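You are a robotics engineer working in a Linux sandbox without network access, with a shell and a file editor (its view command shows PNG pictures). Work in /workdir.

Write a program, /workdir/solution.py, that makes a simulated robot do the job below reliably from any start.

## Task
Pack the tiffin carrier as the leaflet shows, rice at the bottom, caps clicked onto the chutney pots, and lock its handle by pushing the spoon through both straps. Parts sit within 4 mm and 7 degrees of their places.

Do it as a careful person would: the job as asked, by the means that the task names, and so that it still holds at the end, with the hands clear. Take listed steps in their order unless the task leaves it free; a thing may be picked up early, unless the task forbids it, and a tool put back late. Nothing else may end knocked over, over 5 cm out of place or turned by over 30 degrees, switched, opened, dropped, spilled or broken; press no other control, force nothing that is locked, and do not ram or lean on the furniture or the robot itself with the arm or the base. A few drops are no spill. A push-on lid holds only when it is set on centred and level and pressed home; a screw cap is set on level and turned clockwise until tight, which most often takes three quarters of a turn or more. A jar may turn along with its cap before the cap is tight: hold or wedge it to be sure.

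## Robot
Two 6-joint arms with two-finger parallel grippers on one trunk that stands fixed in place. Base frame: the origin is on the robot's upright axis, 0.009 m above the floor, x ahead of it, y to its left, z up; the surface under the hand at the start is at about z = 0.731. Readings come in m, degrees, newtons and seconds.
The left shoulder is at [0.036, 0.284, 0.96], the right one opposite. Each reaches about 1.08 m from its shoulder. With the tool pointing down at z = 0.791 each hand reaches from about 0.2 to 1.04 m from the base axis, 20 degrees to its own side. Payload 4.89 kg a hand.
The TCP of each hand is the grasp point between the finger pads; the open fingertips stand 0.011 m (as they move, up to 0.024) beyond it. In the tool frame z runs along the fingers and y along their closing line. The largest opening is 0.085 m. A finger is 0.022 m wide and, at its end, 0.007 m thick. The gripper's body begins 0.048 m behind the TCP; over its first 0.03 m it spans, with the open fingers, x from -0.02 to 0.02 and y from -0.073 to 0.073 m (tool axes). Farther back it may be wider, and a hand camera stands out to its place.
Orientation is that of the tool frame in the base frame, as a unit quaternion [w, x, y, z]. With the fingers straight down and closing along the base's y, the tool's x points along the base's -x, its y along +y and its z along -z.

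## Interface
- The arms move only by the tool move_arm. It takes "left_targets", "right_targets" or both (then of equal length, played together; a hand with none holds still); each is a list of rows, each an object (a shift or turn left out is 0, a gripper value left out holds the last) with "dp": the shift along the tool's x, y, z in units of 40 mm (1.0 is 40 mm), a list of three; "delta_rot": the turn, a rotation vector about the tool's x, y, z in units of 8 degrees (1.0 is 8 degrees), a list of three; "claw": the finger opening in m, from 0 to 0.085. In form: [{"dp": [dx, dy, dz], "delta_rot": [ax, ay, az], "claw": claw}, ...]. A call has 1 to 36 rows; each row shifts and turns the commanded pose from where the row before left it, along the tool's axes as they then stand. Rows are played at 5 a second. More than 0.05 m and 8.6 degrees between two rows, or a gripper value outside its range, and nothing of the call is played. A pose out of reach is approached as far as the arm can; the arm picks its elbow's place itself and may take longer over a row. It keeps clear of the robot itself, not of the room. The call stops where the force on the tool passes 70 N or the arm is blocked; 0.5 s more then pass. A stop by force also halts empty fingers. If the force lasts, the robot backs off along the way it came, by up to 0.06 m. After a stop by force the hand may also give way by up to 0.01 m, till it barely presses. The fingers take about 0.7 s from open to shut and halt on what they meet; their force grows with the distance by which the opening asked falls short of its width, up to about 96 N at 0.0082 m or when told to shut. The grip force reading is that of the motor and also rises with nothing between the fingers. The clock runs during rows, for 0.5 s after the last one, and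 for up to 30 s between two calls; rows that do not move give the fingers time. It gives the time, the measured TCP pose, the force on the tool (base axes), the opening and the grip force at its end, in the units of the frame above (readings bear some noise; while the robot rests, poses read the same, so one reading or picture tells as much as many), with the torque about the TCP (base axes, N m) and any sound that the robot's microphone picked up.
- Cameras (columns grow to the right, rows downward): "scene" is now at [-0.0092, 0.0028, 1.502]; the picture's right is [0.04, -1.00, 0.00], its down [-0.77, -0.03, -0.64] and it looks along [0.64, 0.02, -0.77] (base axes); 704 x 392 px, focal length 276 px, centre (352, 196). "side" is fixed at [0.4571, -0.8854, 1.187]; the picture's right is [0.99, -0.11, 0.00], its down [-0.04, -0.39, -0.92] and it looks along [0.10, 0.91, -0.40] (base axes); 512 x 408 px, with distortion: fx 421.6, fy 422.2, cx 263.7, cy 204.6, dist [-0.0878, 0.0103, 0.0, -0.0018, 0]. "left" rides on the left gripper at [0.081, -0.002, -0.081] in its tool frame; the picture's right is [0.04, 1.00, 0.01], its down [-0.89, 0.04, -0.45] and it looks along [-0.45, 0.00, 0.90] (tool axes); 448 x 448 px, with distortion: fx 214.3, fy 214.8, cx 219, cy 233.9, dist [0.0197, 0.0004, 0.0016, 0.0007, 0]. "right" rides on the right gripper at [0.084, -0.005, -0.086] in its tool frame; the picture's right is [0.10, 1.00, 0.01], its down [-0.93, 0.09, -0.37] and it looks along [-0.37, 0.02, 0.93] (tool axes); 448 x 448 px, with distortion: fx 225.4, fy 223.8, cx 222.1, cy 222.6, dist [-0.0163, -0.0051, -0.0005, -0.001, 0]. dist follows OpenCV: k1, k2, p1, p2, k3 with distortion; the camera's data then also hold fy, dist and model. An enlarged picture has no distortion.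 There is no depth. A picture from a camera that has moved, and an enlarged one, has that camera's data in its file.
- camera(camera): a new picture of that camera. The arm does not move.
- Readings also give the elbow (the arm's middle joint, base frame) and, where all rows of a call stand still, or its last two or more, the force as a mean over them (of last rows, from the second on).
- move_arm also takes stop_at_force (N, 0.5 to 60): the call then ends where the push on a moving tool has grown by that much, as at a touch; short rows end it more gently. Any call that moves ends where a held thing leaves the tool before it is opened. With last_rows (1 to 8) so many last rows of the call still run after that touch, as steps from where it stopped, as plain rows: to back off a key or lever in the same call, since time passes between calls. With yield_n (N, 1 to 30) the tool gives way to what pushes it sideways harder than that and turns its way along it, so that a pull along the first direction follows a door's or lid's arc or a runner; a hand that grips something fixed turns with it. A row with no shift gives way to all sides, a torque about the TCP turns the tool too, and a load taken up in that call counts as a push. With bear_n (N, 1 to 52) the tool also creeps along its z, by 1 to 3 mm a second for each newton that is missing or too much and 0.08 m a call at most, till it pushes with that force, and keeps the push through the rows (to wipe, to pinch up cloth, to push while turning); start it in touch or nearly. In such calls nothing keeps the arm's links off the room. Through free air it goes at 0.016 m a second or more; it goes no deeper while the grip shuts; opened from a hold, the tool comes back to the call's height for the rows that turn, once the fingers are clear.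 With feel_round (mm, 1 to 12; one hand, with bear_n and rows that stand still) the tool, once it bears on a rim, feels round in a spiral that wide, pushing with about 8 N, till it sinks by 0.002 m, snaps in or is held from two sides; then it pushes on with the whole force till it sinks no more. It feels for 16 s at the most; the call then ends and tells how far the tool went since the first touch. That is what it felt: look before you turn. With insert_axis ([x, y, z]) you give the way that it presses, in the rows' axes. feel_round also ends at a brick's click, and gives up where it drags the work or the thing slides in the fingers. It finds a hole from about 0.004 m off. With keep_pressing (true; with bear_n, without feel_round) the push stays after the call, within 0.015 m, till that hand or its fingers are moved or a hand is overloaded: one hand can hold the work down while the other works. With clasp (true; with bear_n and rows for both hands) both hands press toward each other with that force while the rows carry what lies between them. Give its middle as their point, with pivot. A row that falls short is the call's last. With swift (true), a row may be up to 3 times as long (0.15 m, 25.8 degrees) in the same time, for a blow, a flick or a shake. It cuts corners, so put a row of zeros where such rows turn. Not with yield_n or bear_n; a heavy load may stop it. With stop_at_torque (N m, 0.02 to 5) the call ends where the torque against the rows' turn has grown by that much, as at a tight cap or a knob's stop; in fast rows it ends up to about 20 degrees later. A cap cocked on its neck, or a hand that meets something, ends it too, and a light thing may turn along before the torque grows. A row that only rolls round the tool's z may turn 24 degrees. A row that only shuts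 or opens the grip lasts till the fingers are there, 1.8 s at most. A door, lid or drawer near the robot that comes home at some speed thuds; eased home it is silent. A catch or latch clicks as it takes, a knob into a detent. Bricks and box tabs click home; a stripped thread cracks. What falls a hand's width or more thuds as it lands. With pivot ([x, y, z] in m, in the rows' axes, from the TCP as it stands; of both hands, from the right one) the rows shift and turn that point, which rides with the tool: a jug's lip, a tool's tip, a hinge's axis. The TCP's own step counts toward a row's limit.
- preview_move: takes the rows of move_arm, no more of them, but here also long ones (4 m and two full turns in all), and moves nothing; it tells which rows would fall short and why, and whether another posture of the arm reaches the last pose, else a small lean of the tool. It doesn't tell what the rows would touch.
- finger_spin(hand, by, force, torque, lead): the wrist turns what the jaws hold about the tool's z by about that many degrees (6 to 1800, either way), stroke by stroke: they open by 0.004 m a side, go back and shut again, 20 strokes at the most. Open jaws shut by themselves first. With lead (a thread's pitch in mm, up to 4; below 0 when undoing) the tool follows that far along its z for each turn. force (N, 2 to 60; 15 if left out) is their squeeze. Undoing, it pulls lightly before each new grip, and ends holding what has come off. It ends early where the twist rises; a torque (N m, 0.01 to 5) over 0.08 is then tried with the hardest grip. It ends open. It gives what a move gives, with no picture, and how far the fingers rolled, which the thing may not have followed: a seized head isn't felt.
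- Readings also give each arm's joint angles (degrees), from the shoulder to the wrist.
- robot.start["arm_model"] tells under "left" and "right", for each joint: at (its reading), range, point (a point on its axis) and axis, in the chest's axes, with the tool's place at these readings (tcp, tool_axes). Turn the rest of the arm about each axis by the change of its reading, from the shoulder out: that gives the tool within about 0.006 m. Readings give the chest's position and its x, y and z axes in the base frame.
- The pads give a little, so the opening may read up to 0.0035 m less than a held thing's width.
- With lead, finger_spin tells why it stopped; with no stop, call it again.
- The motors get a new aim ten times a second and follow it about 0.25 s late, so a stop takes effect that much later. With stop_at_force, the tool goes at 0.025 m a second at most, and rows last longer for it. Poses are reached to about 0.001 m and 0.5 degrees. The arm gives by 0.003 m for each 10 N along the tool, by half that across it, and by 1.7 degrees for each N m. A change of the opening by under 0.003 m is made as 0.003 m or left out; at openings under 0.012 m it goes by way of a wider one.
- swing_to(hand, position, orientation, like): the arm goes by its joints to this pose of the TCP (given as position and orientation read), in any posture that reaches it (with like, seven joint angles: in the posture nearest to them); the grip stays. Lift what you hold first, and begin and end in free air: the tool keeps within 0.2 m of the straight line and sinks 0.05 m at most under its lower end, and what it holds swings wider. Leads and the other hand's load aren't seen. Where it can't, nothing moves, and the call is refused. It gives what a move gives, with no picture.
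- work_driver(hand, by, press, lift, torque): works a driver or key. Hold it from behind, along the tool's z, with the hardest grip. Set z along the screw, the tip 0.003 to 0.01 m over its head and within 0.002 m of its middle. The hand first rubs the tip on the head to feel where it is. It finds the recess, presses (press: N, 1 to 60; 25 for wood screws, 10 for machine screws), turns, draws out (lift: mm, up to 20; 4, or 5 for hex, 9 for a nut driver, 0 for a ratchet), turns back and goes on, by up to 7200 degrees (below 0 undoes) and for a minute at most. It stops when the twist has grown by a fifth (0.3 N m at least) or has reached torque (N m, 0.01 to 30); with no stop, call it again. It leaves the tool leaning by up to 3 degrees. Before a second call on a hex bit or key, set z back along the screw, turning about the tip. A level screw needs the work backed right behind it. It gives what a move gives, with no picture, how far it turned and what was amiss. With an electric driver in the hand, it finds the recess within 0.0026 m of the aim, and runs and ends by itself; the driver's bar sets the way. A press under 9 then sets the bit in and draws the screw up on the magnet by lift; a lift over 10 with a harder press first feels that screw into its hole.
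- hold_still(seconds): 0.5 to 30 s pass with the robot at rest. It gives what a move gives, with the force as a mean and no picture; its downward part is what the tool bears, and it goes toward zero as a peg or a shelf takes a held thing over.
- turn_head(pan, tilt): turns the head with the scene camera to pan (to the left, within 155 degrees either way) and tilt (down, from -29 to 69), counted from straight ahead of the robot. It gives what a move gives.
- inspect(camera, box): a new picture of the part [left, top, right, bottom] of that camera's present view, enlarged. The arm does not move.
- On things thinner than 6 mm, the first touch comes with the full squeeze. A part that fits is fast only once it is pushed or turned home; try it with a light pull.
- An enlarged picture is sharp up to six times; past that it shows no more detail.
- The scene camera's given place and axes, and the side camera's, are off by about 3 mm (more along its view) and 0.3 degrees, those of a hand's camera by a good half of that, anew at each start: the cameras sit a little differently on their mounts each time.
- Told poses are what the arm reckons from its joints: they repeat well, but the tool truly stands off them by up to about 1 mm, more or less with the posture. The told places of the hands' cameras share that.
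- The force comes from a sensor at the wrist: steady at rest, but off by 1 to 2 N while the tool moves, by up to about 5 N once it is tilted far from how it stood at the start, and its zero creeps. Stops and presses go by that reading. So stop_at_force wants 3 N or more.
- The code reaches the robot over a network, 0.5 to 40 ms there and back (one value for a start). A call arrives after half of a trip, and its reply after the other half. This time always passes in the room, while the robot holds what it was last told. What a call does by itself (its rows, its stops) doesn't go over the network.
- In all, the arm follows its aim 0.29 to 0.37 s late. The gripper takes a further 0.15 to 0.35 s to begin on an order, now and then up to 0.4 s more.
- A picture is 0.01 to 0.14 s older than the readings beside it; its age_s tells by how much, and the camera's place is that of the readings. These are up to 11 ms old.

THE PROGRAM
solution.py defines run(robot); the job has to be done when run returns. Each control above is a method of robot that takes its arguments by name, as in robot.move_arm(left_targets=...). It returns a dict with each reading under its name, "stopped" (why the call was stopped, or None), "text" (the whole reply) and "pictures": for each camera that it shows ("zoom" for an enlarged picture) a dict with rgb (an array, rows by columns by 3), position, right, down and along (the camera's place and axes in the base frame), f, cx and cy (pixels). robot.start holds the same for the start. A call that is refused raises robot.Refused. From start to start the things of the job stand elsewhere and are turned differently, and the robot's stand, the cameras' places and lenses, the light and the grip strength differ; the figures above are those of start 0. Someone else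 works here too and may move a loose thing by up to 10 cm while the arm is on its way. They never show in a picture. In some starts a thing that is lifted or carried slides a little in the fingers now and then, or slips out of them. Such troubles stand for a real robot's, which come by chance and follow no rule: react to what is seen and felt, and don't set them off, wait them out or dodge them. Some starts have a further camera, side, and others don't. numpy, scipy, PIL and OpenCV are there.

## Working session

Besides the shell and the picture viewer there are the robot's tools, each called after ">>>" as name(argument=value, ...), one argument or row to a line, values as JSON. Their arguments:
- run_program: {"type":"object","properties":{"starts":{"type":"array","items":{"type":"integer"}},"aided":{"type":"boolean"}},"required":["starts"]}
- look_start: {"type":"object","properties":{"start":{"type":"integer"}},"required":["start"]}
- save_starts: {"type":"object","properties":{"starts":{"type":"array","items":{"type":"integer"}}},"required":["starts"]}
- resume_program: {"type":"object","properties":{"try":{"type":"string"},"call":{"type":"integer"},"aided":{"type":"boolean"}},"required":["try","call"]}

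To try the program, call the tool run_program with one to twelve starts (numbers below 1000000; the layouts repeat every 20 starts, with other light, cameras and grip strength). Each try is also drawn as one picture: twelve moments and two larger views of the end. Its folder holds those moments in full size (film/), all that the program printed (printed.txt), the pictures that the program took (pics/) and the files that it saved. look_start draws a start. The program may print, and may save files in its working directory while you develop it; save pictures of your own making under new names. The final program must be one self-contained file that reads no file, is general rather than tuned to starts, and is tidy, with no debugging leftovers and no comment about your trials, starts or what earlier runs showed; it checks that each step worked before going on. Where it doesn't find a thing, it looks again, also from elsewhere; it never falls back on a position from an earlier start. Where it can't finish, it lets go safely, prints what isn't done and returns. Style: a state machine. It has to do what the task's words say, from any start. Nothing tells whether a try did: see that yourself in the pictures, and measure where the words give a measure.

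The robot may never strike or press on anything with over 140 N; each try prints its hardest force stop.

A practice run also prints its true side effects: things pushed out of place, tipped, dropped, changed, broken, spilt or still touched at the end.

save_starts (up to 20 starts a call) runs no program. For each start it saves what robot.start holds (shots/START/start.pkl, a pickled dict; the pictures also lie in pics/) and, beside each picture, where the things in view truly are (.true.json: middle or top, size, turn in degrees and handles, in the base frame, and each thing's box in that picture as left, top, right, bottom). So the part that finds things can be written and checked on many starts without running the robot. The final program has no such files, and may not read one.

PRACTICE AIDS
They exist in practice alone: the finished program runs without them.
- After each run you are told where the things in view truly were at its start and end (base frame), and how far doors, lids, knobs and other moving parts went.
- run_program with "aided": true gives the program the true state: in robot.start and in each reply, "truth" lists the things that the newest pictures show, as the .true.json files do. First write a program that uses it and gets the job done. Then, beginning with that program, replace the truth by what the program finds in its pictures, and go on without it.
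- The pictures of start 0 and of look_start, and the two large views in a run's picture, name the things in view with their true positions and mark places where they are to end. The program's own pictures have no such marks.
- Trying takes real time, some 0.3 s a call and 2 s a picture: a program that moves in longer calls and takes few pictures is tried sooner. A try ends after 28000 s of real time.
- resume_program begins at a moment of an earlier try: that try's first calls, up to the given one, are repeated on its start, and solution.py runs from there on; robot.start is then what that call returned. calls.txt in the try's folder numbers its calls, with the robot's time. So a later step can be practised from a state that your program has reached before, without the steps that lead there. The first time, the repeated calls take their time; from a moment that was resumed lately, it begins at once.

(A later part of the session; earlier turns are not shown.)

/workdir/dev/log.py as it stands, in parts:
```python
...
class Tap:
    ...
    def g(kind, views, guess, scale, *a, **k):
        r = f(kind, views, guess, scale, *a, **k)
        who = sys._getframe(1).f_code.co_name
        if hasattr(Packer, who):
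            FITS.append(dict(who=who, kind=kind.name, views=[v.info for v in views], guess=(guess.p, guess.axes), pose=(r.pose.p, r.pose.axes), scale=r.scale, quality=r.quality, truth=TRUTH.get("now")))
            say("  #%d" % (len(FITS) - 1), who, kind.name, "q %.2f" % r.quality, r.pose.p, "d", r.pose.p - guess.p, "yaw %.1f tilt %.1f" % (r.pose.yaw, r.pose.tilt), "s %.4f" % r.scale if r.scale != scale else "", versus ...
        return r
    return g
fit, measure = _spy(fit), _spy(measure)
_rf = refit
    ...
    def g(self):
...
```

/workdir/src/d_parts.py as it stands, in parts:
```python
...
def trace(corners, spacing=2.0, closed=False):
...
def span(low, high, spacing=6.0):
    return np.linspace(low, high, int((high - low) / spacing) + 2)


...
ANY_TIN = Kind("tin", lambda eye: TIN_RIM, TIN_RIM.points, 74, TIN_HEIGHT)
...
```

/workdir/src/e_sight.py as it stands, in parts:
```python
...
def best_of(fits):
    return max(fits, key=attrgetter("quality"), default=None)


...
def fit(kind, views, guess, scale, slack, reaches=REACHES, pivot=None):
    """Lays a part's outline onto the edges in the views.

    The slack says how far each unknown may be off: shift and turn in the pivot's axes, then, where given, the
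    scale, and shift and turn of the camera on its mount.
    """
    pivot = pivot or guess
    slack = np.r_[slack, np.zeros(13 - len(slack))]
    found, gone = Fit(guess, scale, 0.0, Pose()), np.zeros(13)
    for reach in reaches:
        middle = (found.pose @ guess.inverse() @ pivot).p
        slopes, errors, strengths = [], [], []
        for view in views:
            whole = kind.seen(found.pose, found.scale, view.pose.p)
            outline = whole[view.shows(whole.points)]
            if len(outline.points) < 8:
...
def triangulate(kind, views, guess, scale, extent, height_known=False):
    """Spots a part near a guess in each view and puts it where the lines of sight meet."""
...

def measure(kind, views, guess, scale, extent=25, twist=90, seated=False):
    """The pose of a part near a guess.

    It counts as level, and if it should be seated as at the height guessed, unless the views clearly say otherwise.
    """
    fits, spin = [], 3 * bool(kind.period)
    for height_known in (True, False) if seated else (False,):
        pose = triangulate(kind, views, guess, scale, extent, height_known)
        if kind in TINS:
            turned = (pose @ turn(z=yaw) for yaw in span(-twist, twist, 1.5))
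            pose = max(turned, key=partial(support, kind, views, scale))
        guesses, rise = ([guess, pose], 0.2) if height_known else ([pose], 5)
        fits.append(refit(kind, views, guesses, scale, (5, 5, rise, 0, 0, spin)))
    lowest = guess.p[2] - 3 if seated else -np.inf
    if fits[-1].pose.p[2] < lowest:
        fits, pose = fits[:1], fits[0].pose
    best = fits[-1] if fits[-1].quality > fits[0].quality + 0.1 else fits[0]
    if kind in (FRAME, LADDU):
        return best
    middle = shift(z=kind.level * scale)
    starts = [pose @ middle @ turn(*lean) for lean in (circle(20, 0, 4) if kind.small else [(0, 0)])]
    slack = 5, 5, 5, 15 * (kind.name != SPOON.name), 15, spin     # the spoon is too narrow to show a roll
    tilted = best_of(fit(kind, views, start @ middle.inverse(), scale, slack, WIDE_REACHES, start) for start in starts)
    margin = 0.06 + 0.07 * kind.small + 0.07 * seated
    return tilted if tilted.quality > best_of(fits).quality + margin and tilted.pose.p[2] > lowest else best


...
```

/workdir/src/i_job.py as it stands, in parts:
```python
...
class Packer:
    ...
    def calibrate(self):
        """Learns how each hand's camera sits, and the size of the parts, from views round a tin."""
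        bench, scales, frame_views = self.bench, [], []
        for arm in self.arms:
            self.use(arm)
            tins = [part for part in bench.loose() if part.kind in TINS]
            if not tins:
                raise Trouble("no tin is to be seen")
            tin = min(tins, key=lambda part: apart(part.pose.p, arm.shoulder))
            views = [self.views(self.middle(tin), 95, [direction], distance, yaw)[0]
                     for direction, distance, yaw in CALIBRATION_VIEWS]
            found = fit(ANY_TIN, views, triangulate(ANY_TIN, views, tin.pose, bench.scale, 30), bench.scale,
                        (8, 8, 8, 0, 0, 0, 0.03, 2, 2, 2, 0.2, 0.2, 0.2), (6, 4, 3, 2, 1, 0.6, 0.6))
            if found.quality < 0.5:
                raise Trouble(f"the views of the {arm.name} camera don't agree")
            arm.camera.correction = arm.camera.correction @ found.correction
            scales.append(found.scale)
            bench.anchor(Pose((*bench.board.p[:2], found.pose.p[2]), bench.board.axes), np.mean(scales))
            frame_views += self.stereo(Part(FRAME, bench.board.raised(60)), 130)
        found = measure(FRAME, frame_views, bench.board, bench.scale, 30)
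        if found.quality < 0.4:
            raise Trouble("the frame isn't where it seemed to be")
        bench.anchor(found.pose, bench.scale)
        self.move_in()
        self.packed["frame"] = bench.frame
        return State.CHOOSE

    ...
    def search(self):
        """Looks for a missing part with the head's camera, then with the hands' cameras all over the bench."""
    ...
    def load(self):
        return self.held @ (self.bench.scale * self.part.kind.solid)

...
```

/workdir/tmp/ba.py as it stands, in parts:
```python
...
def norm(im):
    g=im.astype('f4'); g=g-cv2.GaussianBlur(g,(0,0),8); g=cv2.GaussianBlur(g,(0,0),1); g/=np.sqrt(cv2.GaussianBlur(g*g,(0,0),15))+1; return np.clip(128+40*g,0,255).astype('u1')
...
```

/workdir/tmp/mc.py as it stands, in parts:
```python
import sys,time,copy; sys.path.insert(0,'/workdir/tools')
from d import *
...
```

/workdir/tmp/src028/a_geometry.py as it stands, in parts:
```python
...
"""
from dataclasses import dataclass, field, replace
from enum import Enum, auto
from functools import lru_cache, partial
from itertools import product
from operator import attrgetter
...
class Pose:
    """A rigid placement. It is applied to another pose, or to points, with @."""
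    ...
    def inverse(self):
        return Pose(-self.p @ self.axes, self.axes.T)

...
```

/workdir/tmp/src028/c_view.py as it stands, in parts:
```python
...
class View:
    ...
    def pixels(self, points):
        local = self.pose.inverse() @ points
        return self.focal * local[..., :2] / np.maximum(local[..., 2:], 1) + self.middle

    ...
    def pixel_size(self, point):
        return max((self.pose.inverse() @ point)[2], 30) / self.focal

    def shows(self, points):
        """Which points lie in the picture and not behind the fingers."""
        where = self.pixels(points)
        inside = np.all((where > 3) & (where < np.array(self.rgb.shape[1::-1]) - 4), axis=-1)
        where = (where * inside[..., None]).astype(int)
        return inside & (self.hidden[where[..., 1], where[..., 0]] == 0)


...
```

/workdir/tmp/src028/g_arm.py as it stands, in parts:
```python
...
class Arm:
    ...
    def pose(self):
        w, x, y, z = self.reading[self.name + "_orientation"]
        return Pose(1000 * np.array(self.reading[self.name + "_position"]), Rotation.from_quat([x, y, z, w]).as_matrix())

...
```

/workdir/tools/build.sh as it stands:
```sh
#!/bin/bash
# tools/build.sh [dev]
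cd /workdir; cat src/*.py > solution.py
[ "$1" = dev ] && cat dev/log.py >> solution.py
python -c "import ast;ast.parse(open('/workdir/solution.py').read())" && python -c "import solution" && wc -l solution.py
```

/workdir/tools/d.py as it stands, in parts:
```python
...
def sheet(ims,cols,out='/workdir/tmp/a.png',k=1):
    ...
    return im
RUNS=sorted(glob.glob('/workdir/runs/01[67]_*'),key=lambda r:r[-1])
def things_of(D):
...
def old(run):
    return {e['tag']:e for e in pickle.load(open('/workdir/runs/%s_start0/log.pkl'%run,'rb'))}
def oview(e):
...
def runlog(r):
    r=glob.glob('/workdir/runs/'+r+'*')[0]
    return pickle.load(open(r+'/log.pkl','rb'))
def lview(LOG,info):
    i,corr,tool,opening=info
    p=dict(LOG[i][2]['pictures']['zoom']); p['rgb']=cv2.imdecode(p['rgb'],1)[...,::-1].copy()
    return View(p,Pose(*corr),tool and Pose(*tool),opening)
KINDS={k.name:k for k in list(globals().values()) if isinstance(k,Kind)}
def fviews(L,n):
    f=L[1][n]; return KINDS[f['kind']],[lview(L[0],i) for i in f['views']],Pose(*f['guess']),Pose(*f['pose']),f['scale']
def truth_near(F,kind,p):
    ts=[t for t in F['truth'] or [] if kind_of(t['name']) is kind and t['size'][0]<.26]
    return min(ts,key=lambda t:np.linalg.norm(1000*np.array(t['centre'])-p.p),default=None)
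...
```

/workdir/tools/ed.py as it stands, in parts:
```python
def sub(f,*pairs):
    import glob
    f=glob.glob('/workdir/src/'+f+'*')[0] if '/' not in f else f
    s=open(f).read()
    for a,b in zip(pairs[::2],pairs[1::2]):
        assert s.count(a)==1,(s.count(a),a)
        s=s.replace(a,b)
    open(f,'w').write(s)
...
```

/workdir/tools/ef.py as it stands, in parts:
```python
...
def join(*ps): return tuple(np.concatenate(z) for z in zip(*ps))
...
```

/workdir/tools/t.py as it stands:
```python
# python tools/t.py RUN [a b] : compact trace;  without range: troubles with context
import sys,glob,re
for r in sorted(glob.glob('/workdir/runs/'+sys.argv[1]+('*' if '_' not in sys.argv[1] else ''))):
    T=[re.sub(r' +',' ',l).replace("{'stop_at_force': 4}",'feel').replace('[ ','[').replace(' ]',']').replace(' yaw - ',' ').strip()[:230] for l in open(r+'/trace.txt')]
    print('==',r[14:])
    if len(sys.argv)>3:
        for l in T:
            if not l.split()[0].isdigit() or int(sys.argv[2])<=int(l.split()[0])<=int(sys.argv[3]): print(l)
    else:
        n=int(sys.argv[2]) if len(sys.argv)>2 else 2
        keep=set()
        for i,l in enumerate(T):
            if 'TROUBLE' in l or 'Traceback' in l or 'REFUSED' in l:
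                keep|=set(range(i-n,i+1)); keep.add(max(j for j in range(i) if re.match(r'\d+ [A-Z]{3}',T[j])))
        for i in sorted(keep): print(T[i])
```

```bash
cd /workdir
n=$(grep -n "LOOK spoon" runs/032_start62/trace.txt | head -1 | cut -d: -f1); tail -n +$n runs/032_start62/trace.txt | head -50 | sed 's/  */ /g' | cut -c1-260; grep -n -B12 "turned in the fingers" runs/032_start62/trace.txt | sed 's/  */ /g' | cut -c1-200
```

```text
 591 LOOK spoon right
 595 #216 remeasure spoon q 0.87 [449.3 -20.1 755.1] d [-0.1 -0.1 -0.1] yaw -92.8 tilt 0.0 | err [-0.7 -1.1 0.1] yaw 0.2 tilt* 0
 595 #217 look spoon q 0.87 [449.3 -20.1 755.1] d [-0.1 -0.1 -0.1] yaw -92.8 tilt 0.0 | err [-0.7 -1.1 0.1] yaw 0.2 tilt* 0
 595 PLAN spoon 
 595 cost 0.44 [ 444.9 -109.2 771.8] yaw -93 pitch 52.0 roll 0.0 way [ 0. 0. 45.] cpu 0.1
 595 TAKE spoon right
 598 #218 take spoon q 0.91 [449. -20. 755.3] d [-0.3 0. 0.2] yaw -92.7 tilt 0.0 | err [-1. -1. 0.3] yaw 0.3 tilt* 0
 600 r {'stop_at_force': 4} [ 445.3 -109.5 772. ] F [2.1, 1.7, -2.8] w 38.8 g 0.0 
 601 r claw 29.8 [ 445.2 -109.5 772. ] F [2.0, 2.0, -2.9] w 30.0 g 0.0 
 602 r claw 0.0 [ 445.3 -109.6 772.1] F [2.3, 1.6, -2.7] w 27.6 g 41.2 
 603 r {'stop_at_force': 5} [ 445.7 -109.7 816.1] F [1.3, 2.0, -3.1] w 27.6 g 40.8 
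 604 #219 measure_load spoon q 0.89 [449.4 -18.4 799. ] d [-1.1 1.8 -0.2] yaw -92.2 tilt 0.2 | err [-0.6 0.6 0. ] yaw -0.2 tilt* 0
 605 r [ 445.1 -109.9 927.6] F [1.8, 2.3, -3.6] w 0.0 g 33.2 stopped in row 6 (right hand): the held thing left the tool; the commanded pose is now the measured one 
 605 !! TROUBLE the right arm did not get where it was sent
 605 RECOVER spoon 
 606 #220 measure_load spoon q 0.14 [448.3 -18.7 910. ] d [-0.7 -0. -0.4] yaw -91.8 tilt 0.6 | err [-14.7 34.3 165. ] yaw 2.2 tilt* 180
 607 r claw 38.5 [ 445.1 -109.8 927.8] F [1.9, 2.1, -3.3] w 38.8 g 0.1 
 608 LOOK spoon right
 612 #221 remeasure spoon q 0.79 [462.7 -53.7 741.2] d [0. 0.1 1.2] yaw -94.6 tilt 0.0 | err [-0.3 -0.7 -3.8] yaw -0.6 tilt* 180
 612 #222 look spoon q 0.88 [462.9 -53.8 740.7] d [-1.1 -1.2 -4.9] yaw -94.6 tilt 1.1 | err [-0.1 -0.9 -4.3] yaw -0.6 tilt* 180
 612 !! TROUBLE it isn't where it was last seen
 612 RECOVER spoon 
 612 LOOK spoon right
 616 #223 remeasure spoon q 0.82 [462.7 -53.7 741.3] d [-0.2 0.1 0.6] yaw -94.5 tilt 0.0 | err [-0.3 -0.7 -3.7] yaw -0.5 tilt* 180
 616 #224 look spoon q 0.91 [462.8 -53.9 741. ] d [-0.1 -0.1 0.2] yaw -94.6 tilt 1.1 | err [-0.2 -0.9 -4. ] yaw -0.6 tilt* 180
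 616 PLAN spoon 
 616 !! TROUBLE no hand can get at it
 616 RECOVER spoon 
 616 LOOK spoon right
 620 #225 remeasure spoon q 0.78 [462.6 -53.4 741.2] d [-0.2 -0. 0.4] yaw -94.5 tilt 0.0 | err [-0.4 -0.4 -3.8] yaw -0.5 tilt* 180
 620 #226 look spoon q 0.88 [462.7 -54.1 740.7] d [-0.1 -0.2 -0.2] yaw -94.6 tilt 1.1 | err [-0.3 -1.1 -4.3] yaw -0.6 tilt* 180
 620 PLAN spoon 
 620 !! TROUBLE no hand can get at it
 620 RECOVER spoon 
 620 LOOK spoon right
 624 #227 remeasure spoon q 0.81 [462.5 -53.4 741.3] d [-0.1 -0.4 0.6] yaw -94.7 tilt 0.0 | err [-0.5 -0.4 -3.7] yaw -0.7 tilt* 180
 624 #228 look spoon q 0.89 [462.7 -53.7 740.9] d [0.1 0.3 0.2] yaw -94.6 tilt 1.1 | err [-0.3 -0.8 -4.1] yaw -0.6 tilt* 180
 624 PLAN spoon 
 624 !! TROUBLE no hand can get at it
 624 RECOVER spoon 
 624 LOOK spoon right
 628 #229 remeasure spoon q 0.83 [462.8 -53.4 741.3] d [0. 0.3 0.4] yaw -94.5 tilt 0.0 | err [-0.2 -0.4 -3.7] yaw -0.5 tilt* 180
 628 #230 look spoon q 0.92 [462.8 -53.7 740.9] d [ 0.1 -0. 0. ] yaw -94.6 tilt 1.1 | err [-0.2 -0.8 -4.1] yaw -0.6 tilt* 180
 628 PLAN spoon 
 628 !! TROUBLE no hand can get at it
 628 RECOVER spoon 
 628 LOOK spoon right
 632 #231 remeasure spoon q 0.81 [462.7 -53.5 741.3] d [-0.2 0.3 0.4] yaw -94.6 tilt 0.0 | err [-0.3 -0.5 -3.7] yaw -0.6 tilt* 180
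 632 #232 look spoon q 0.90 [462.8 -53.9 740.9] d [-0. -0.2 -0. ] yaw -94.6 tilt 1.0 | err [-0.2 -0.9 -4.1] yaw -0.6 tilt* 180
 632 PLAN spoon 
183- 266 #91 take green tin q 0.81 [668.3 160.3 744.7] d [ 0.3 0.5 -1.1] yaw -35.8 tilt 0.0 | err [ 0.3 0.3 -0.3] yaw 0.2 tilt* 0
184- 268 l {'stop_at_force': 4} [704.2 210. 799.1] F [-0.1, -0.2, 0.1] w 13.6 g 0.1 
185- 269 l claw 0.0 [704.1 210.1 799.1] F [0.0, -0.3, -0.7] w 3.6 g 37.8 
186- 270 l {'stop_at_force': 9} [704.9 209.8 844.5] F [0.2, 0.5, -3.3] w 3.6 g 37.4 
187- 271 #92 measure_load green tin q 0.72 [669.7 160.1 788.9] d [ 0.1 -0.1 -1. ] yaw -35.1 tilt 0.4 | err [-0.2 -0.1 -1.1] yaw 0.9 tilt* 1
188- 272 AIM green tin 
189- 276 #93 remeasure quartered tin q 0.59 [632.9 -31.2 790.1] d [-0. 0.1 -0.6] yaw 86.8 tilt 0.0 | err [-0.1 -0.2 -1.9] yaw -0.2 tilt* 0
190- 276 #94 remeasure straps q 0.50 [631.6 -30.5 745.7] d [-0.1 0.4 0. ] yaw 86.5 tilt 0.0 
191- 277 #95 measure_load green tin q 0.60 [509.7 -91.8 935.8] d [ 1.9 -0.9 -10.7] yaw -95.9 tilt 3.0 | err [-0.3 -1.2 0.7] yaw 0.1 tilt* 4
192- 277 cost 0.09 [694.8 -31.7 896.6] yaw -90 pitch 0.7 roll -2.4 way [-1.2 0.7 92.6] cpu 0.3
193- 277 PLACE green tin 
194- 281 #96 measure_load green tin q 0.68 [635. -29.8 915.7] d [ 3.5 1.1 -9.9] yaw -93.2 tilt 4.4 | err [-0.6 -0.4 -2.4] yaw 0.8 tilt* 6
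195: 281 !! TROUBLE it has turned in the fingers
```

```bash
cd /workdir && grep calibrate runs/032_start49/trace.txt | sed 's/  */ /g' | cut -c1-200;  grep -h "calibrate tin" runs/032*/trace.txt runs/028*/trace.txt | awk '{print $6}' | sort | tr '\n' ' '; grep -n -B7 -A3 "TROUBLE" runs/032_start41/trace.txt | sed 's/  */ /g' | cut -c1-220
```

```text
 30 #0 calibrate tin q 0.34 [669.8 201.6 765.4] d [-3.7 -7.6 0.8] yaw 0.0 tilt 0.0 s 1.0331 | err [ 1.8 1.6 14.4] yaw - tilt* 0
 57 #1 calibrate tin q 0.31 [669.4 205.2 763.6] d [-4.1 -3.9 -0.6] yaw 0.0 tilt 0.0 s 1.0380 | err [ 1.4 5.2 12.6] yaw - tilt* 0
 84 #2 calibrate tin q 0.93 [668. 200.7 750.7] d [-3.4 -4.1 -8.3] yaw 0.0 tilt 0.0 s 1.0703 | err [ 0. 0.7 -0.3] yaw - tilt* 0
 103 #3 calibrate tin q 0.83 [ 608.8 -233.5 750.1] d [-1.2 -0.1 -0.4] yaw 0.0 tilt 0.0 s 1.0686 | err [-1.2 0.5 -0.9] yaw - tilt* 0
 107 #5 calibrate frame q 0.68 [802.7 -40.6 752.4] d [-11.9 -0.6 2.3] yaw 84.5 tilt 0.0 
0.31 0.34 0.73 0.73 0.74 0.74 0.75 0.75 0.75 0.77 0.77 0.78 0.78 0.78 0.81 0.81 0.82 0.83 0.85 0.87 0.87 0.87 0.88 0.88 0.88 0.90 0.90 0.90 0.91 0.91 0.91 0.92 0.92 0.92 0.92 0.92 0.92 0.92 0.93 0.93 0.93 0.93 0.93 0.93 0.93 0.93 0.94 0.94 0.95 0.95 249- 357 cost 0.26 [406. 328.5 794. ] yaw -30 pitch -0.0 roll 0.0 way [ 0. 0. 45.] cpu 0.2
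250- 357 TAKE pot 2 left
251- 360 #121 take pot q 0.99 [405.7 328.3 760.2] d [-0.2 -0.2 1.8] yaw 0.0 tilt 0.0 | err [-0.3 0.3 1.2] yaw - tilt* 0
252- 362 l {'stop_at_force': 4} [406.4 328.6 795.8] F [-0.4, 0.1, 0.4] w 55.2 g 0.2 
253- 363 l claw 46.4 [406.4 328.6 795.8] F [-0.4, 0.3, 0.6] w 46.0 g 0.3 
254- 364 l claw 42.9 [406.4 328.6 796. ] F [-0.3, 0.3, 1.1] w 44.4 g 76.5 
255- 365 l {'stop_at_force': 5} [406.2 328.4 810.9] F [-0.7, -0.2, -0.1] w 46.4 g 1.8 stopped in row 4 (left hand): the held thing left the tool; the commanded pose is now the measured one 
256: 365 !! TROUBLE the left arm was stopped on its way
257- 365 RECOVER pot 2 
258- 366 #122 measure_load pot q 0.49 [408.6 327. 774.9] d [ 2.7 -1.7 -0.2] yaw -0.3 tilt 14.5 | err [-1.4 -0.3 15.5] yaw - tilt* 0
259- 368 AIM pot 2 
260- 372 #123 remeasure green tin q 0.78 [628.3 18.9 852.8] d [-0.2 -0.3 1.6] yaw 93.2 tilt 0.0 | err [0.3 0.9 1.3] yaw 0.2 tilt* 0
261- 372 #124 remeasure straps q 0.92 [627.5 16.3 759.5] d [-0.2 -0.3 -0. ] yaw 93.3 tilt 0.0 
262- 373 #125 measure_load pot q 0.22 [694.6 -21. 969.6] d [-1.1 -0.4 -0.6] yaw 32.6 tilt 0.2 | err [ 32.7 -42. 113.6] yaw - tilt* 0
263- 374 l [ 696.3 -20.4 1006.1] F [-0.6, 0.7, 0.5] w 43.2 g 0.3 
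264- 375 l [ 696.2 -20.4 1006.1] F [-0.8, 0.6, 0.2] w 43.2 g 0.0 
265: 375 !! TROUBLE it slipped out of the fingers
266- 375 cost 0.22 [595.9 17.7 891.8] yaw 3 pitch 0.1 roll -0.0 way [ 0. 0. 52.4] cpu 0.3
267- 375 RECOVER pot 2 
268- 376 #126 measure_load pot q 0.24 [694.7 -21. 969.7] d [-1. -0.6 -0.5] yaw 32.6 tilt 0.2 | err [ 32.7 -42. 113.7] yaw - tilt* 0
269- 377 l [ 696.2 -20.4 1006.1] F [-0.7, 0.9, 0.3] w 42.8 g 0.1 
270- 378 l [ 696.2 -20.4 1006.1] F [-0.9, 0.8, 0.1] w 42.8 g 0.1 
271- 379 l claw 48.6 [ 696.2 -20.4 1006.1] F [-0.6, 0.8, 0.3] w 49.2 g 0.3 
272- 379 LOOK pot 2 left
273- 384 #127 remeasure pot q 0.15 [674.8 0.3 768.3] d [ 0.3 1.8 -0.5] yaw 32.6 tilt 0.0 | err [ 12.8 -20.7 -87.7] yaw - tilt* 0
274- 384 #128 look pot q 0.15 [674.8 0.3 768.3] d [-20.9 20.7 8.8] yaw 32.6 tilt 0.0 | err [ 12.8 -20.7 -87.7] yaw - tilt* 0
275: 384 !! TROUBLE it isn't where it was last seen
276- 384 RECOVER pot 2 
277- 384 SEARCH pot 2 
278- 391 parts 8
--
286- 396 TAKE pot 2 left
287- 399 #133 take pot q 0.99 [406.5 328.7 760.4] d [-0.2 -0.4 1.6] yaw 0.0 tilt 0.0 | err [-0.5 -0.3 1.4] yaw - tilt* 0
288- 401 l {'stop_at_force': 4} [407.1 328.2 796. ] F [-0.7, 0.1, 0.1] w 55.2 g 0.3 
289- 402 l claw 46.4 [407.1 328.2 796. ] F [-0.8, 0.1, 0.3] w 47.2 g 0.0 
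290- 403 l claw 42.9 [407.1 328.2 796.3] F [-0.9, -0.1, 0.3] w 52.8 g 0.2 stopped in row 3 (left hand): the held thing left the tool; the commanded pose is now the measured one 
291- 404 l [407.1 328.2 796.4] F [-1.0, 0.1, 0.9] w 44.8 g 26.8 
292- 405 l {'stop_at_force': 5} [407.2 328. 814.5] F [-1.2, 0.1, 0.2] w 43.2 g 0.0 stopped in row 4 (left hand): the held thing left the tool; the commanded pose is now the measured one 
293: 405 !! TROUBLE the left arm was stopped on its way
294- 405 RECOVER pot 2 
295- 406 #134 measure_load pot q 0.46 [408.4 327.3 777.7] d [ 1.9 -1.2 -0.7] yaw 0.2 tilt 14.6 | err [-1.7 1. 18.3] yaw - tilt* 0
296- 407 l [407.4 328. 814.9] F [-1.0, 0.0, 0.2] w 43.2 g 0.1 
```

```bash
cd /workdir && cat > tools/slides.py <<'E'
import sys; sys.path.insert(0,'/workdir/tools')
from d import *
for r in sorted(glob.glob('/workdir/runs/'+sys.argv[1])):
    L=pickle.load(open(r+'/log.pkl','rb')); out=[]; prev=None
    for F in L[1]:
        if F['who']=='take': prev=None; t0=L[0][F['views'][0][0]][2]['time_s']; continue
        if F['who']!='measure_load': continue
        K=KINDS[F['kind']]; g=Pose(*F['guess']); t=truth_near(F,K,g)
        if not t: continue
        tool=Pose(*F['views'][0][2]); c=1000*np.array(t['centre'])
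        exp=g@(0,0,500*t['size'][2]) if prev is None else tool@prev
        d=c-exp; prev=tool.inverse()@c; tm=L[0][F['views'][0][0]][2]['time_s']
        if np.linalg.norm(d)>3.2: out.append('%s@%d(+%d) h%.0f z%.0f'%(K.name[:5],tm,tm-t0,np.hypot(*d[:2]),d[2]))
    left=[ '%d'%e[2]['time_s'] for e in L[0] if 'left the tool' in str(e[2].get('stopped'))]
    if out or left: print(r.split('/')[-1].replace('_start',':'),'; '.join(out[:9]),'LEFT',left)
E
python tools/slides.py '0[23][278]_*' 2>&1 | grep -v "^022" | cut -c1-330
```

```text
Traceback (most recent call last):
  File "/workdir/tools/slides.py", line 6, in <module>
    if F['who']=='take': prev=None; t0=L[0][F['views'][0][0]][2]['time_s']; continue
                                       ~~~~~~~~~~~~~~~~~~~~~~~~~^^^^^^^^^^
KeyError: 'time_s'
```

```bash
cd /workdir && sed -i "s/L\[0\]\[F\['views'\]\[0\]\[0\]\]\[2\]\['time_s'\]/next(e[2]['time_s'] for e in L[0][F['views'][0][0]::-1] if 'time_s' in e[2])/g" tools/slides.py; python tools/slides.py '0[23][78]_*' 2>&1 | cut -c1-330;  python tools/slides.py '032_*' 2>&1 | cut -c1-330; python tools/t.py 032_start41 407 440 | cut -c1-170 | grep -v remeasure
```

```text
027:2 rice @99(+9) h6 z-46; quart@211(+11) h6 z-139 LEFT ['99', '211']
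027:5  LEFT ['753']
027:7 rice @106(+9) h2 z-3; quart@201(+18) h1 z-4 LEFT []
027:9 quart@203(+18) h1 z-4; pot@613(+12) h1 z-203; handl@1234(+110) h4 z2 LEFT ['613', '818']
028:20 spoon@1055(+11) h2 z-3; spoon@1152(+108) h0 z3; spoon@1237(+193) h0 z3; spoon@1281(+15) h2 z-3; spoon@1421(+11) h1 z-4; spoon@1451(+40) h24 z-151 LEFT []
028:21 pot@604(+18) h1 z-4; spoon@1051(+24) h1 z-3 LEFT []
028:22 spoon@1061(+11) h3 z-2 LEFT []
028:25 rice @107(+17) h1 z-7 LEFT []
028:26 idli@412(+15) h3 z-1; spoon@1183(+10) h6 z-27 LEFT ['1183']
028:29 rice @120(+17) h1 z-11; pot@631(+18) h1 z-3; cap@756(+16) h40 z-218 LEFT ['756']
028:43 green@529(+18) h1 z-5; pot@646(+13) h0 z-191; spoon@1127(+11) h15 z-43; spoon@1279(+127) h1 z-5; spoon@1361(+209) h0 z-5; spoon@1425(+13) h50 z-237; spoon@1579(+126) h1 z-7 LEFT ['646', '1127', '1425']
032:41 pot@665(+9) h1 z-16; pot@675(+18) h53 z-98; pot@722(+11) h1 z-19 LEFT ['665', '720', '722']
032:42 rice @107(+11) h12 z-24; rice @116(+20) h7 z-8 LEFT []
032:62 green@505(+17) h1 z-13; green@510(+22) h2 z-7; spoon@1075(+12) h36 z-165 LEFT ['1075']
032:63 idli@380(+15) h3 z-2; handl@1028(+17) h0 z-4 LEFT []
== 032_start41
407 l [407.4 328. 814.9] F [-1.0, 0.0, 0.2] w 43.2 g 0.1
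408 l [407.4 328. 814.9] F [-1.1, -0.2, 0.2] w 43.2 g 0.1
409 l claw 48.6 [407.3 328. 814.9] F [-1.0, -0.2, 0.3] w 48.4 g 0.0
411 LOOK pot 2 left
415 #136 look laddu q 0.88 [459.7 322.9 758.7] d [0.3 -0.2 -0.9] yaw 0.0 tilt 0.0 | err [0.7 0.9 0.2] tilt* 0
415 #138 look pot q 0.85 [407.5 328.8 758.3] d [0.7 0.3 -1.2] yaw 0.2 tilt 0.0 | err [0.5 0.8 -0.7] tilt* 0
415 PLAN pot 2
415 cost 0.27 [407.5 328.8 793.9] yaw 0 pitch -0.0 roll 0.0 way [0. 0. 45.] cpu 0.2
415 TAKE pot 2 left
418 #139 take pot q 0.99 [407.3 328.5 760.5] d [-0.2 -0.2 2.2] yaw 0.2 tilt 0.0 | err [0.3 0.5 1.5] tilt* 0
420 l feel [407.8 328.3 795.6] F [-0.2, -0.2, 0.1] w 55.2 g 0.3
421 l claw 46.2 [407.8 328.3 795.6] F [-0.3, -0.1, -0.1] w 46.4 g 0.2
422 l claw 42.7 [407.8 328.2 795.8] F [-0.4, -0.3, 0.8] w 45.2 g 16.2
423 l {'stop_at_force': 5} [407.9 328.1 838.3] F [0.0, 0.0, -0.3] w 45.2 g 16.0
424 #140 measure_load pot q 0.99 [407.4 328.5 803.] d [0.1 0.2 0.] yaw 0.3 tilt 0.3 | err [0.4 0.4 2.] tilt* 0
425 AIM pot 2
430 #143 measure_load pot q 0.77 [696.8 -19.7 973.5] d [0. 0. 0.] yaw 3.1 tilt 0.3 | err [0.8 0.2 1.5] tilt* 0
430 cost 0.21 [596.1 16.8 893.] yaw 3 pitch 0.4 roll -0.0 way [0. 0. 52.4] cpu 0.3
430 PLACE pot 2
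434 #144 measure_load pot q 0.78 [594.8 16.3 910.5] d [-0.4 -0.3 -0.2] yaw 3.1 tilt 0.6 | err [-0. 0.4 2.5] tilt* 1
437 l feel [596.2 16.7 894.] F [-0.6, -0.1, 1.6] w 45.2 g 16.6 TOUCH
438 l claw 48.6 [596.2 16.7 894.] F [-0.6, -0.1, 1.0] w 49.2 g 0.5
440 CHECK pot 2
```

```bash
cd /workdir
cp -r src tmp/src032; cat > tmp/q2.py <<'E'
import sys,copy; sys.path.insert(0,'/workdir/tools')
from d import *
L=runlog('032_start49')
for n in (0,1,2):
    K,views,g,p,s=fviews(L,n); print(n,g.p,s)
    for s0 in (1.0,1.02,1.035,1.05,1.07,1.09,1.11):
        vs=[copy.copy(v) for v in views]
        t=triangulate(ANY_TIN,vs,g,s0,30)
        f=fit(ANY_TIN,vs,t,s0,(8, 8, 8, 0, 0, 0, 0.03, 2, 2, 2, 0.2, 0.2, 0.2), (6, 4, 3, 2, 1, 0.6, 0.6))
        print('  ',s0,t.p,'%.2f %.4f'%(f.quality,f.scale),f.pose.p)
E
python tmp/q2.py
```

```text
0 [673.46 209.17 764.59] 1.0331348696933866
   1.0 [669.19 200.33 761.5 ] 0.94 1.0693 [668.1  200.74 750.75]
   1.02 [666.84 198.44 752.57] 0.94 1.0696 [668.09 200.74 750.74]
   1.035 [665.76 199.09 752.07] 0.94 1.0698 [668.09 200.74 750.73]
   1.05 [665.32 198.31 749.73] 0.94 1.0700 [668.09 200.74 750.72]
   1.07 [664.84 196.57 749.19] 0.94 1.0703 [668.09 200.74 750.71]
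   1.09 [663.4  195.02 747.01] 0.94 1.0705 [668.08 200.74 750.7 ]
   1.11 [662.48 194.03 748.3 ] 0.94 1.0708 [668.08 200.74 750.69]
1 [673.48 209.16 764.11] 1.0380291378496882
   1.0 [667.52 197.1  761.36] 0.93 1.0690 [667.99 200.61 750.61]
   1.02 [667.11 197.34 758.69] 0.93 1.0694 [667.99 200.61 750.59]
   1.035 [665.78 199.23 752.15] 0.93 1.0697 [667.98 200.61 750.58]
   1.05 [665.21 198.6  749.15] 0.93 1.0700 [667.98 200.61 750.57]
   1.07 [665.02 196.29 749.14] 0.93 1.0703 [667.97 200.61 750.55]
   1.09 [663.43 194.8  747.55] 0.93 1.0706 [667.97 200.61 750.54]
   1.11 [662.37 193.9  747.81] 0.93 1.0709 [667.96 200.6  750.53]
2 [671.41 204.8  759.01] 1.070349796606982
   1.0 [665.81 198.7  764.03] 0.94 1.0692 [668.04 200.67 750.73]
   1.02 [668.11 198.65 757.87] 0.94 1.0696 [668.04 200.67 750.72]
   1.035 [665.29 194.29 759.26] 0.94 1.0698 [668.03 200.67 750.71]
   1.05 [665.66 199.09 751.28] 0.94 1.0700 [668.03 200.67 750.7 ]
   1.07 [665.23 198.49 748.96] 0.94 1.0703 [668.03 200.67 750.68]
   1.09 [665.07 196.16 747.76] 0.94 1.0706 [668.03 200.67 750.67]
   1.11 [663.79 194.58 747.64] 0.94 1.0708 [668.02 200.67 750.66]
```

```bash
cd /workdir && cat tools/ed.py tools/resume.sh && python - <<'E'
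import sys; sys.path.insert(0,'tools')
from ed import *
sub('a_','from dataclasses import','from copy import copy\nfrom dataclasses import','from itertools import product','from itertools import cycle, product')
sub('e_','''    pivot = pivot or guess
''','''    pivot, views = pivot or guess, [copy(view) for view in views]
''','''def measure(kind,''','''def measure_mount(views, tin, scale):
    """Fits the size of a tin, and how the camera sits on the hand, to views from all round that tin."""
    slack, reaches = (8, 8, 8, 0, 0, 0, 0.03, 2, 2, 2, 0.2, 0.2, 0.2), (6, 4, 3, 2, 1, 0.6, 0.6)
    return best_of(fit(ANY_TIN, views, triangulate(ANY_TIN, views, tin, size, 30), size, slack, reaches)
                   for size in scale * span(0.95, 1.05, 0.026))


def measure(kind,''')
sub('i_','''            found = fit(ANY_TIN, views, triangulate(ANY_TIN, views, tin.pose, bench.scale, 30), bench.scale,
                        (8, 8, 8, 0, 0, 0, 0.03, 2, 2, 2, 0.2, 0.2, 0.2), (6, 4, 3, 2, 1, 0.6, 0.6))
''','''            found = measure_mount(views, tin.pose, bench.scale)
''')
E
sed -i 's/^fit, measure = _spy(fit), _spy(measure)/fit, measure = _spy(fit), _spy(measure)\n_mm = measure_mount\ndef measure_mount(views, tin, scale):\n    def calibrate(): return _spy(lambda *a: _mm(views, tin, scale))(ANY_TIN, views, tin, scale)\n    return calibrate()/' dev/log.py
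cat > tmp/q3.py <<'E'
import glob,re,collections,numpy as np
Q=collections.defaultdict(list)
for r in glob.glob('/workdir/runs/032_*'):
    for l in open(r+'/trace.txt'):
        m=re.search(r'measure_load (.*) q (\S+) .*err \[(.*?)\]',l)
        if m and np.linalg.norm([float(x) for x in m.group(3).split()])<5: Q[m.group(1)].append(float(m.group(2)))
for k,v in Q.items(): print(k,len(v),np.sort(v)[:5],np.median(v))
E
python tmp/q3.py
```

```text
def sub(f,*pairs):
    import glob
    f=glob.glob('/workdir/src/'+f+'*')[0] if '/' not in f else f
    s=open(f).read()
    for a,b in zip(pairs[::2],pairs[1::2]):
        assert s.count(a)==1,(s.count(a),a)
        s=s.replace(a,b)
    open(f,'w').write(s)
def block(f,start,end,new):
    import glob
    f=glob.glob('/workdir/src/'+f+'*')[0] if '/' not in f else f
    s=open(f).read(); assert s.count(start)==1,(s.count(start),start)
    i=s.index(start); j=s.index(end,i+1) if end else len(s)
    open(f,'w').write(s[:i]+new+s[j:])
#!/bin/bash
# tools/resume.sh RUN:CALL ... [extra.py] : dev build that goes on from those snapshots (told apart by the robot's time)
cd /workdir; tools/build.sh dev; python - "$@" <<'PY'
import pickle,base64,sys
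R={}; extra=''
for a in sys.argv[1:]:
    if ':' not in a: extra=open(a).read(); continue
    r,c=a.split(':'); S=pickle.load(open('runs/%s/log.pkl'%r,'rb'))[2]
    t=[float(l.split()[1]) for l in open('runs/%s/calls.txt'%r) if l.split()[0]==c][0]
    R[t]=base64.b64encode(S[int(c)]); print(a,t)
open('solution.py','a').write('\nRESUME=%r\n'%R+extra)
PY
rice tin 33 [0.68 0.71 0.73 0.74 0.74] 0.83
quartered tin 33 [0.69 0.69 0.7  0.71 0.72] 0.77
idli 132 [0.78 0.79 0.8  0.81 0.81] 0.93
green tin 36 [0.6  0.67 0.68 0.72 0.73] 0.785
pot 66 [0.67 0.71 0.72 0.72 0.73] 0.9
cap 66 [0.72 0.74 0.92 0.92 0.92] 0.975
laddu 66 [0.58 0.62 0.69 0.72 0.76] 0.91
lid 33 [0.78 0.81 0.82 0.82 0.83] 0.88
handle 33 [0.8  0.82 0.82 0.83 0.83] 0.89
spoon 21 [0.84 0.85 0.86 0.87 0.87] 0.89
```

```bash
cd /workdir && cat > tmp/q4.py <<'E'
import sys,copy; sys.path.insert(0,'/workdir/tools')
from d import *
L=runlog('032_start42')
K,views,g,p,s=fviews(L,19)
ims=[]
def crop(v,c,r):
    u=v.pixels(np.array(c,float)); h=r/v.pixel_size(np.array(c,float)); M=np.array([[300/h,0,300-u[0]*300/h],[0,300/h,300-u[1]*300/h]])
    return cv2.warpAffine(v.rgb,M,(600,600),flags=cv2.INTER_CUBIC)
c=np.array([444,-25,758.]); cand=[]
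for i,e in enumerate(L[0]):
    if i>76 and i<150 and e[0]=='inspect':
        v=lview(L[0],(i,(np.zeros(3),np.eye(3)),None,None))
        if v.shows(np.array([c+(0,70,0),c-(0,70,0)])).all(): cand.append((v.pixel_size(c),i,v))
cand.sort(key=lambda x:x[0]); print([(round(a,2),i) for a,i,_ in cand])
ims=[crop(cand[0][2],c,90),crop(cand[-1][2],c,90)]
L=runlog('032_start62')
for n in (217,224):
    K,views,g,p,s=fviews(L,n); ims.append(crop(views[0],p.p,110)[200:400] if abs(views[0].pose.axes[1,0])>.7 else np.rot90(crop(views[0],p.p,110))[200:400])
sheet(ims,2)
E
python tmp/q4.py
```

```text
[(np.float64(0.87), 79), (np.float64(0.9), 119), (np.float64(0.9), 86)]
```

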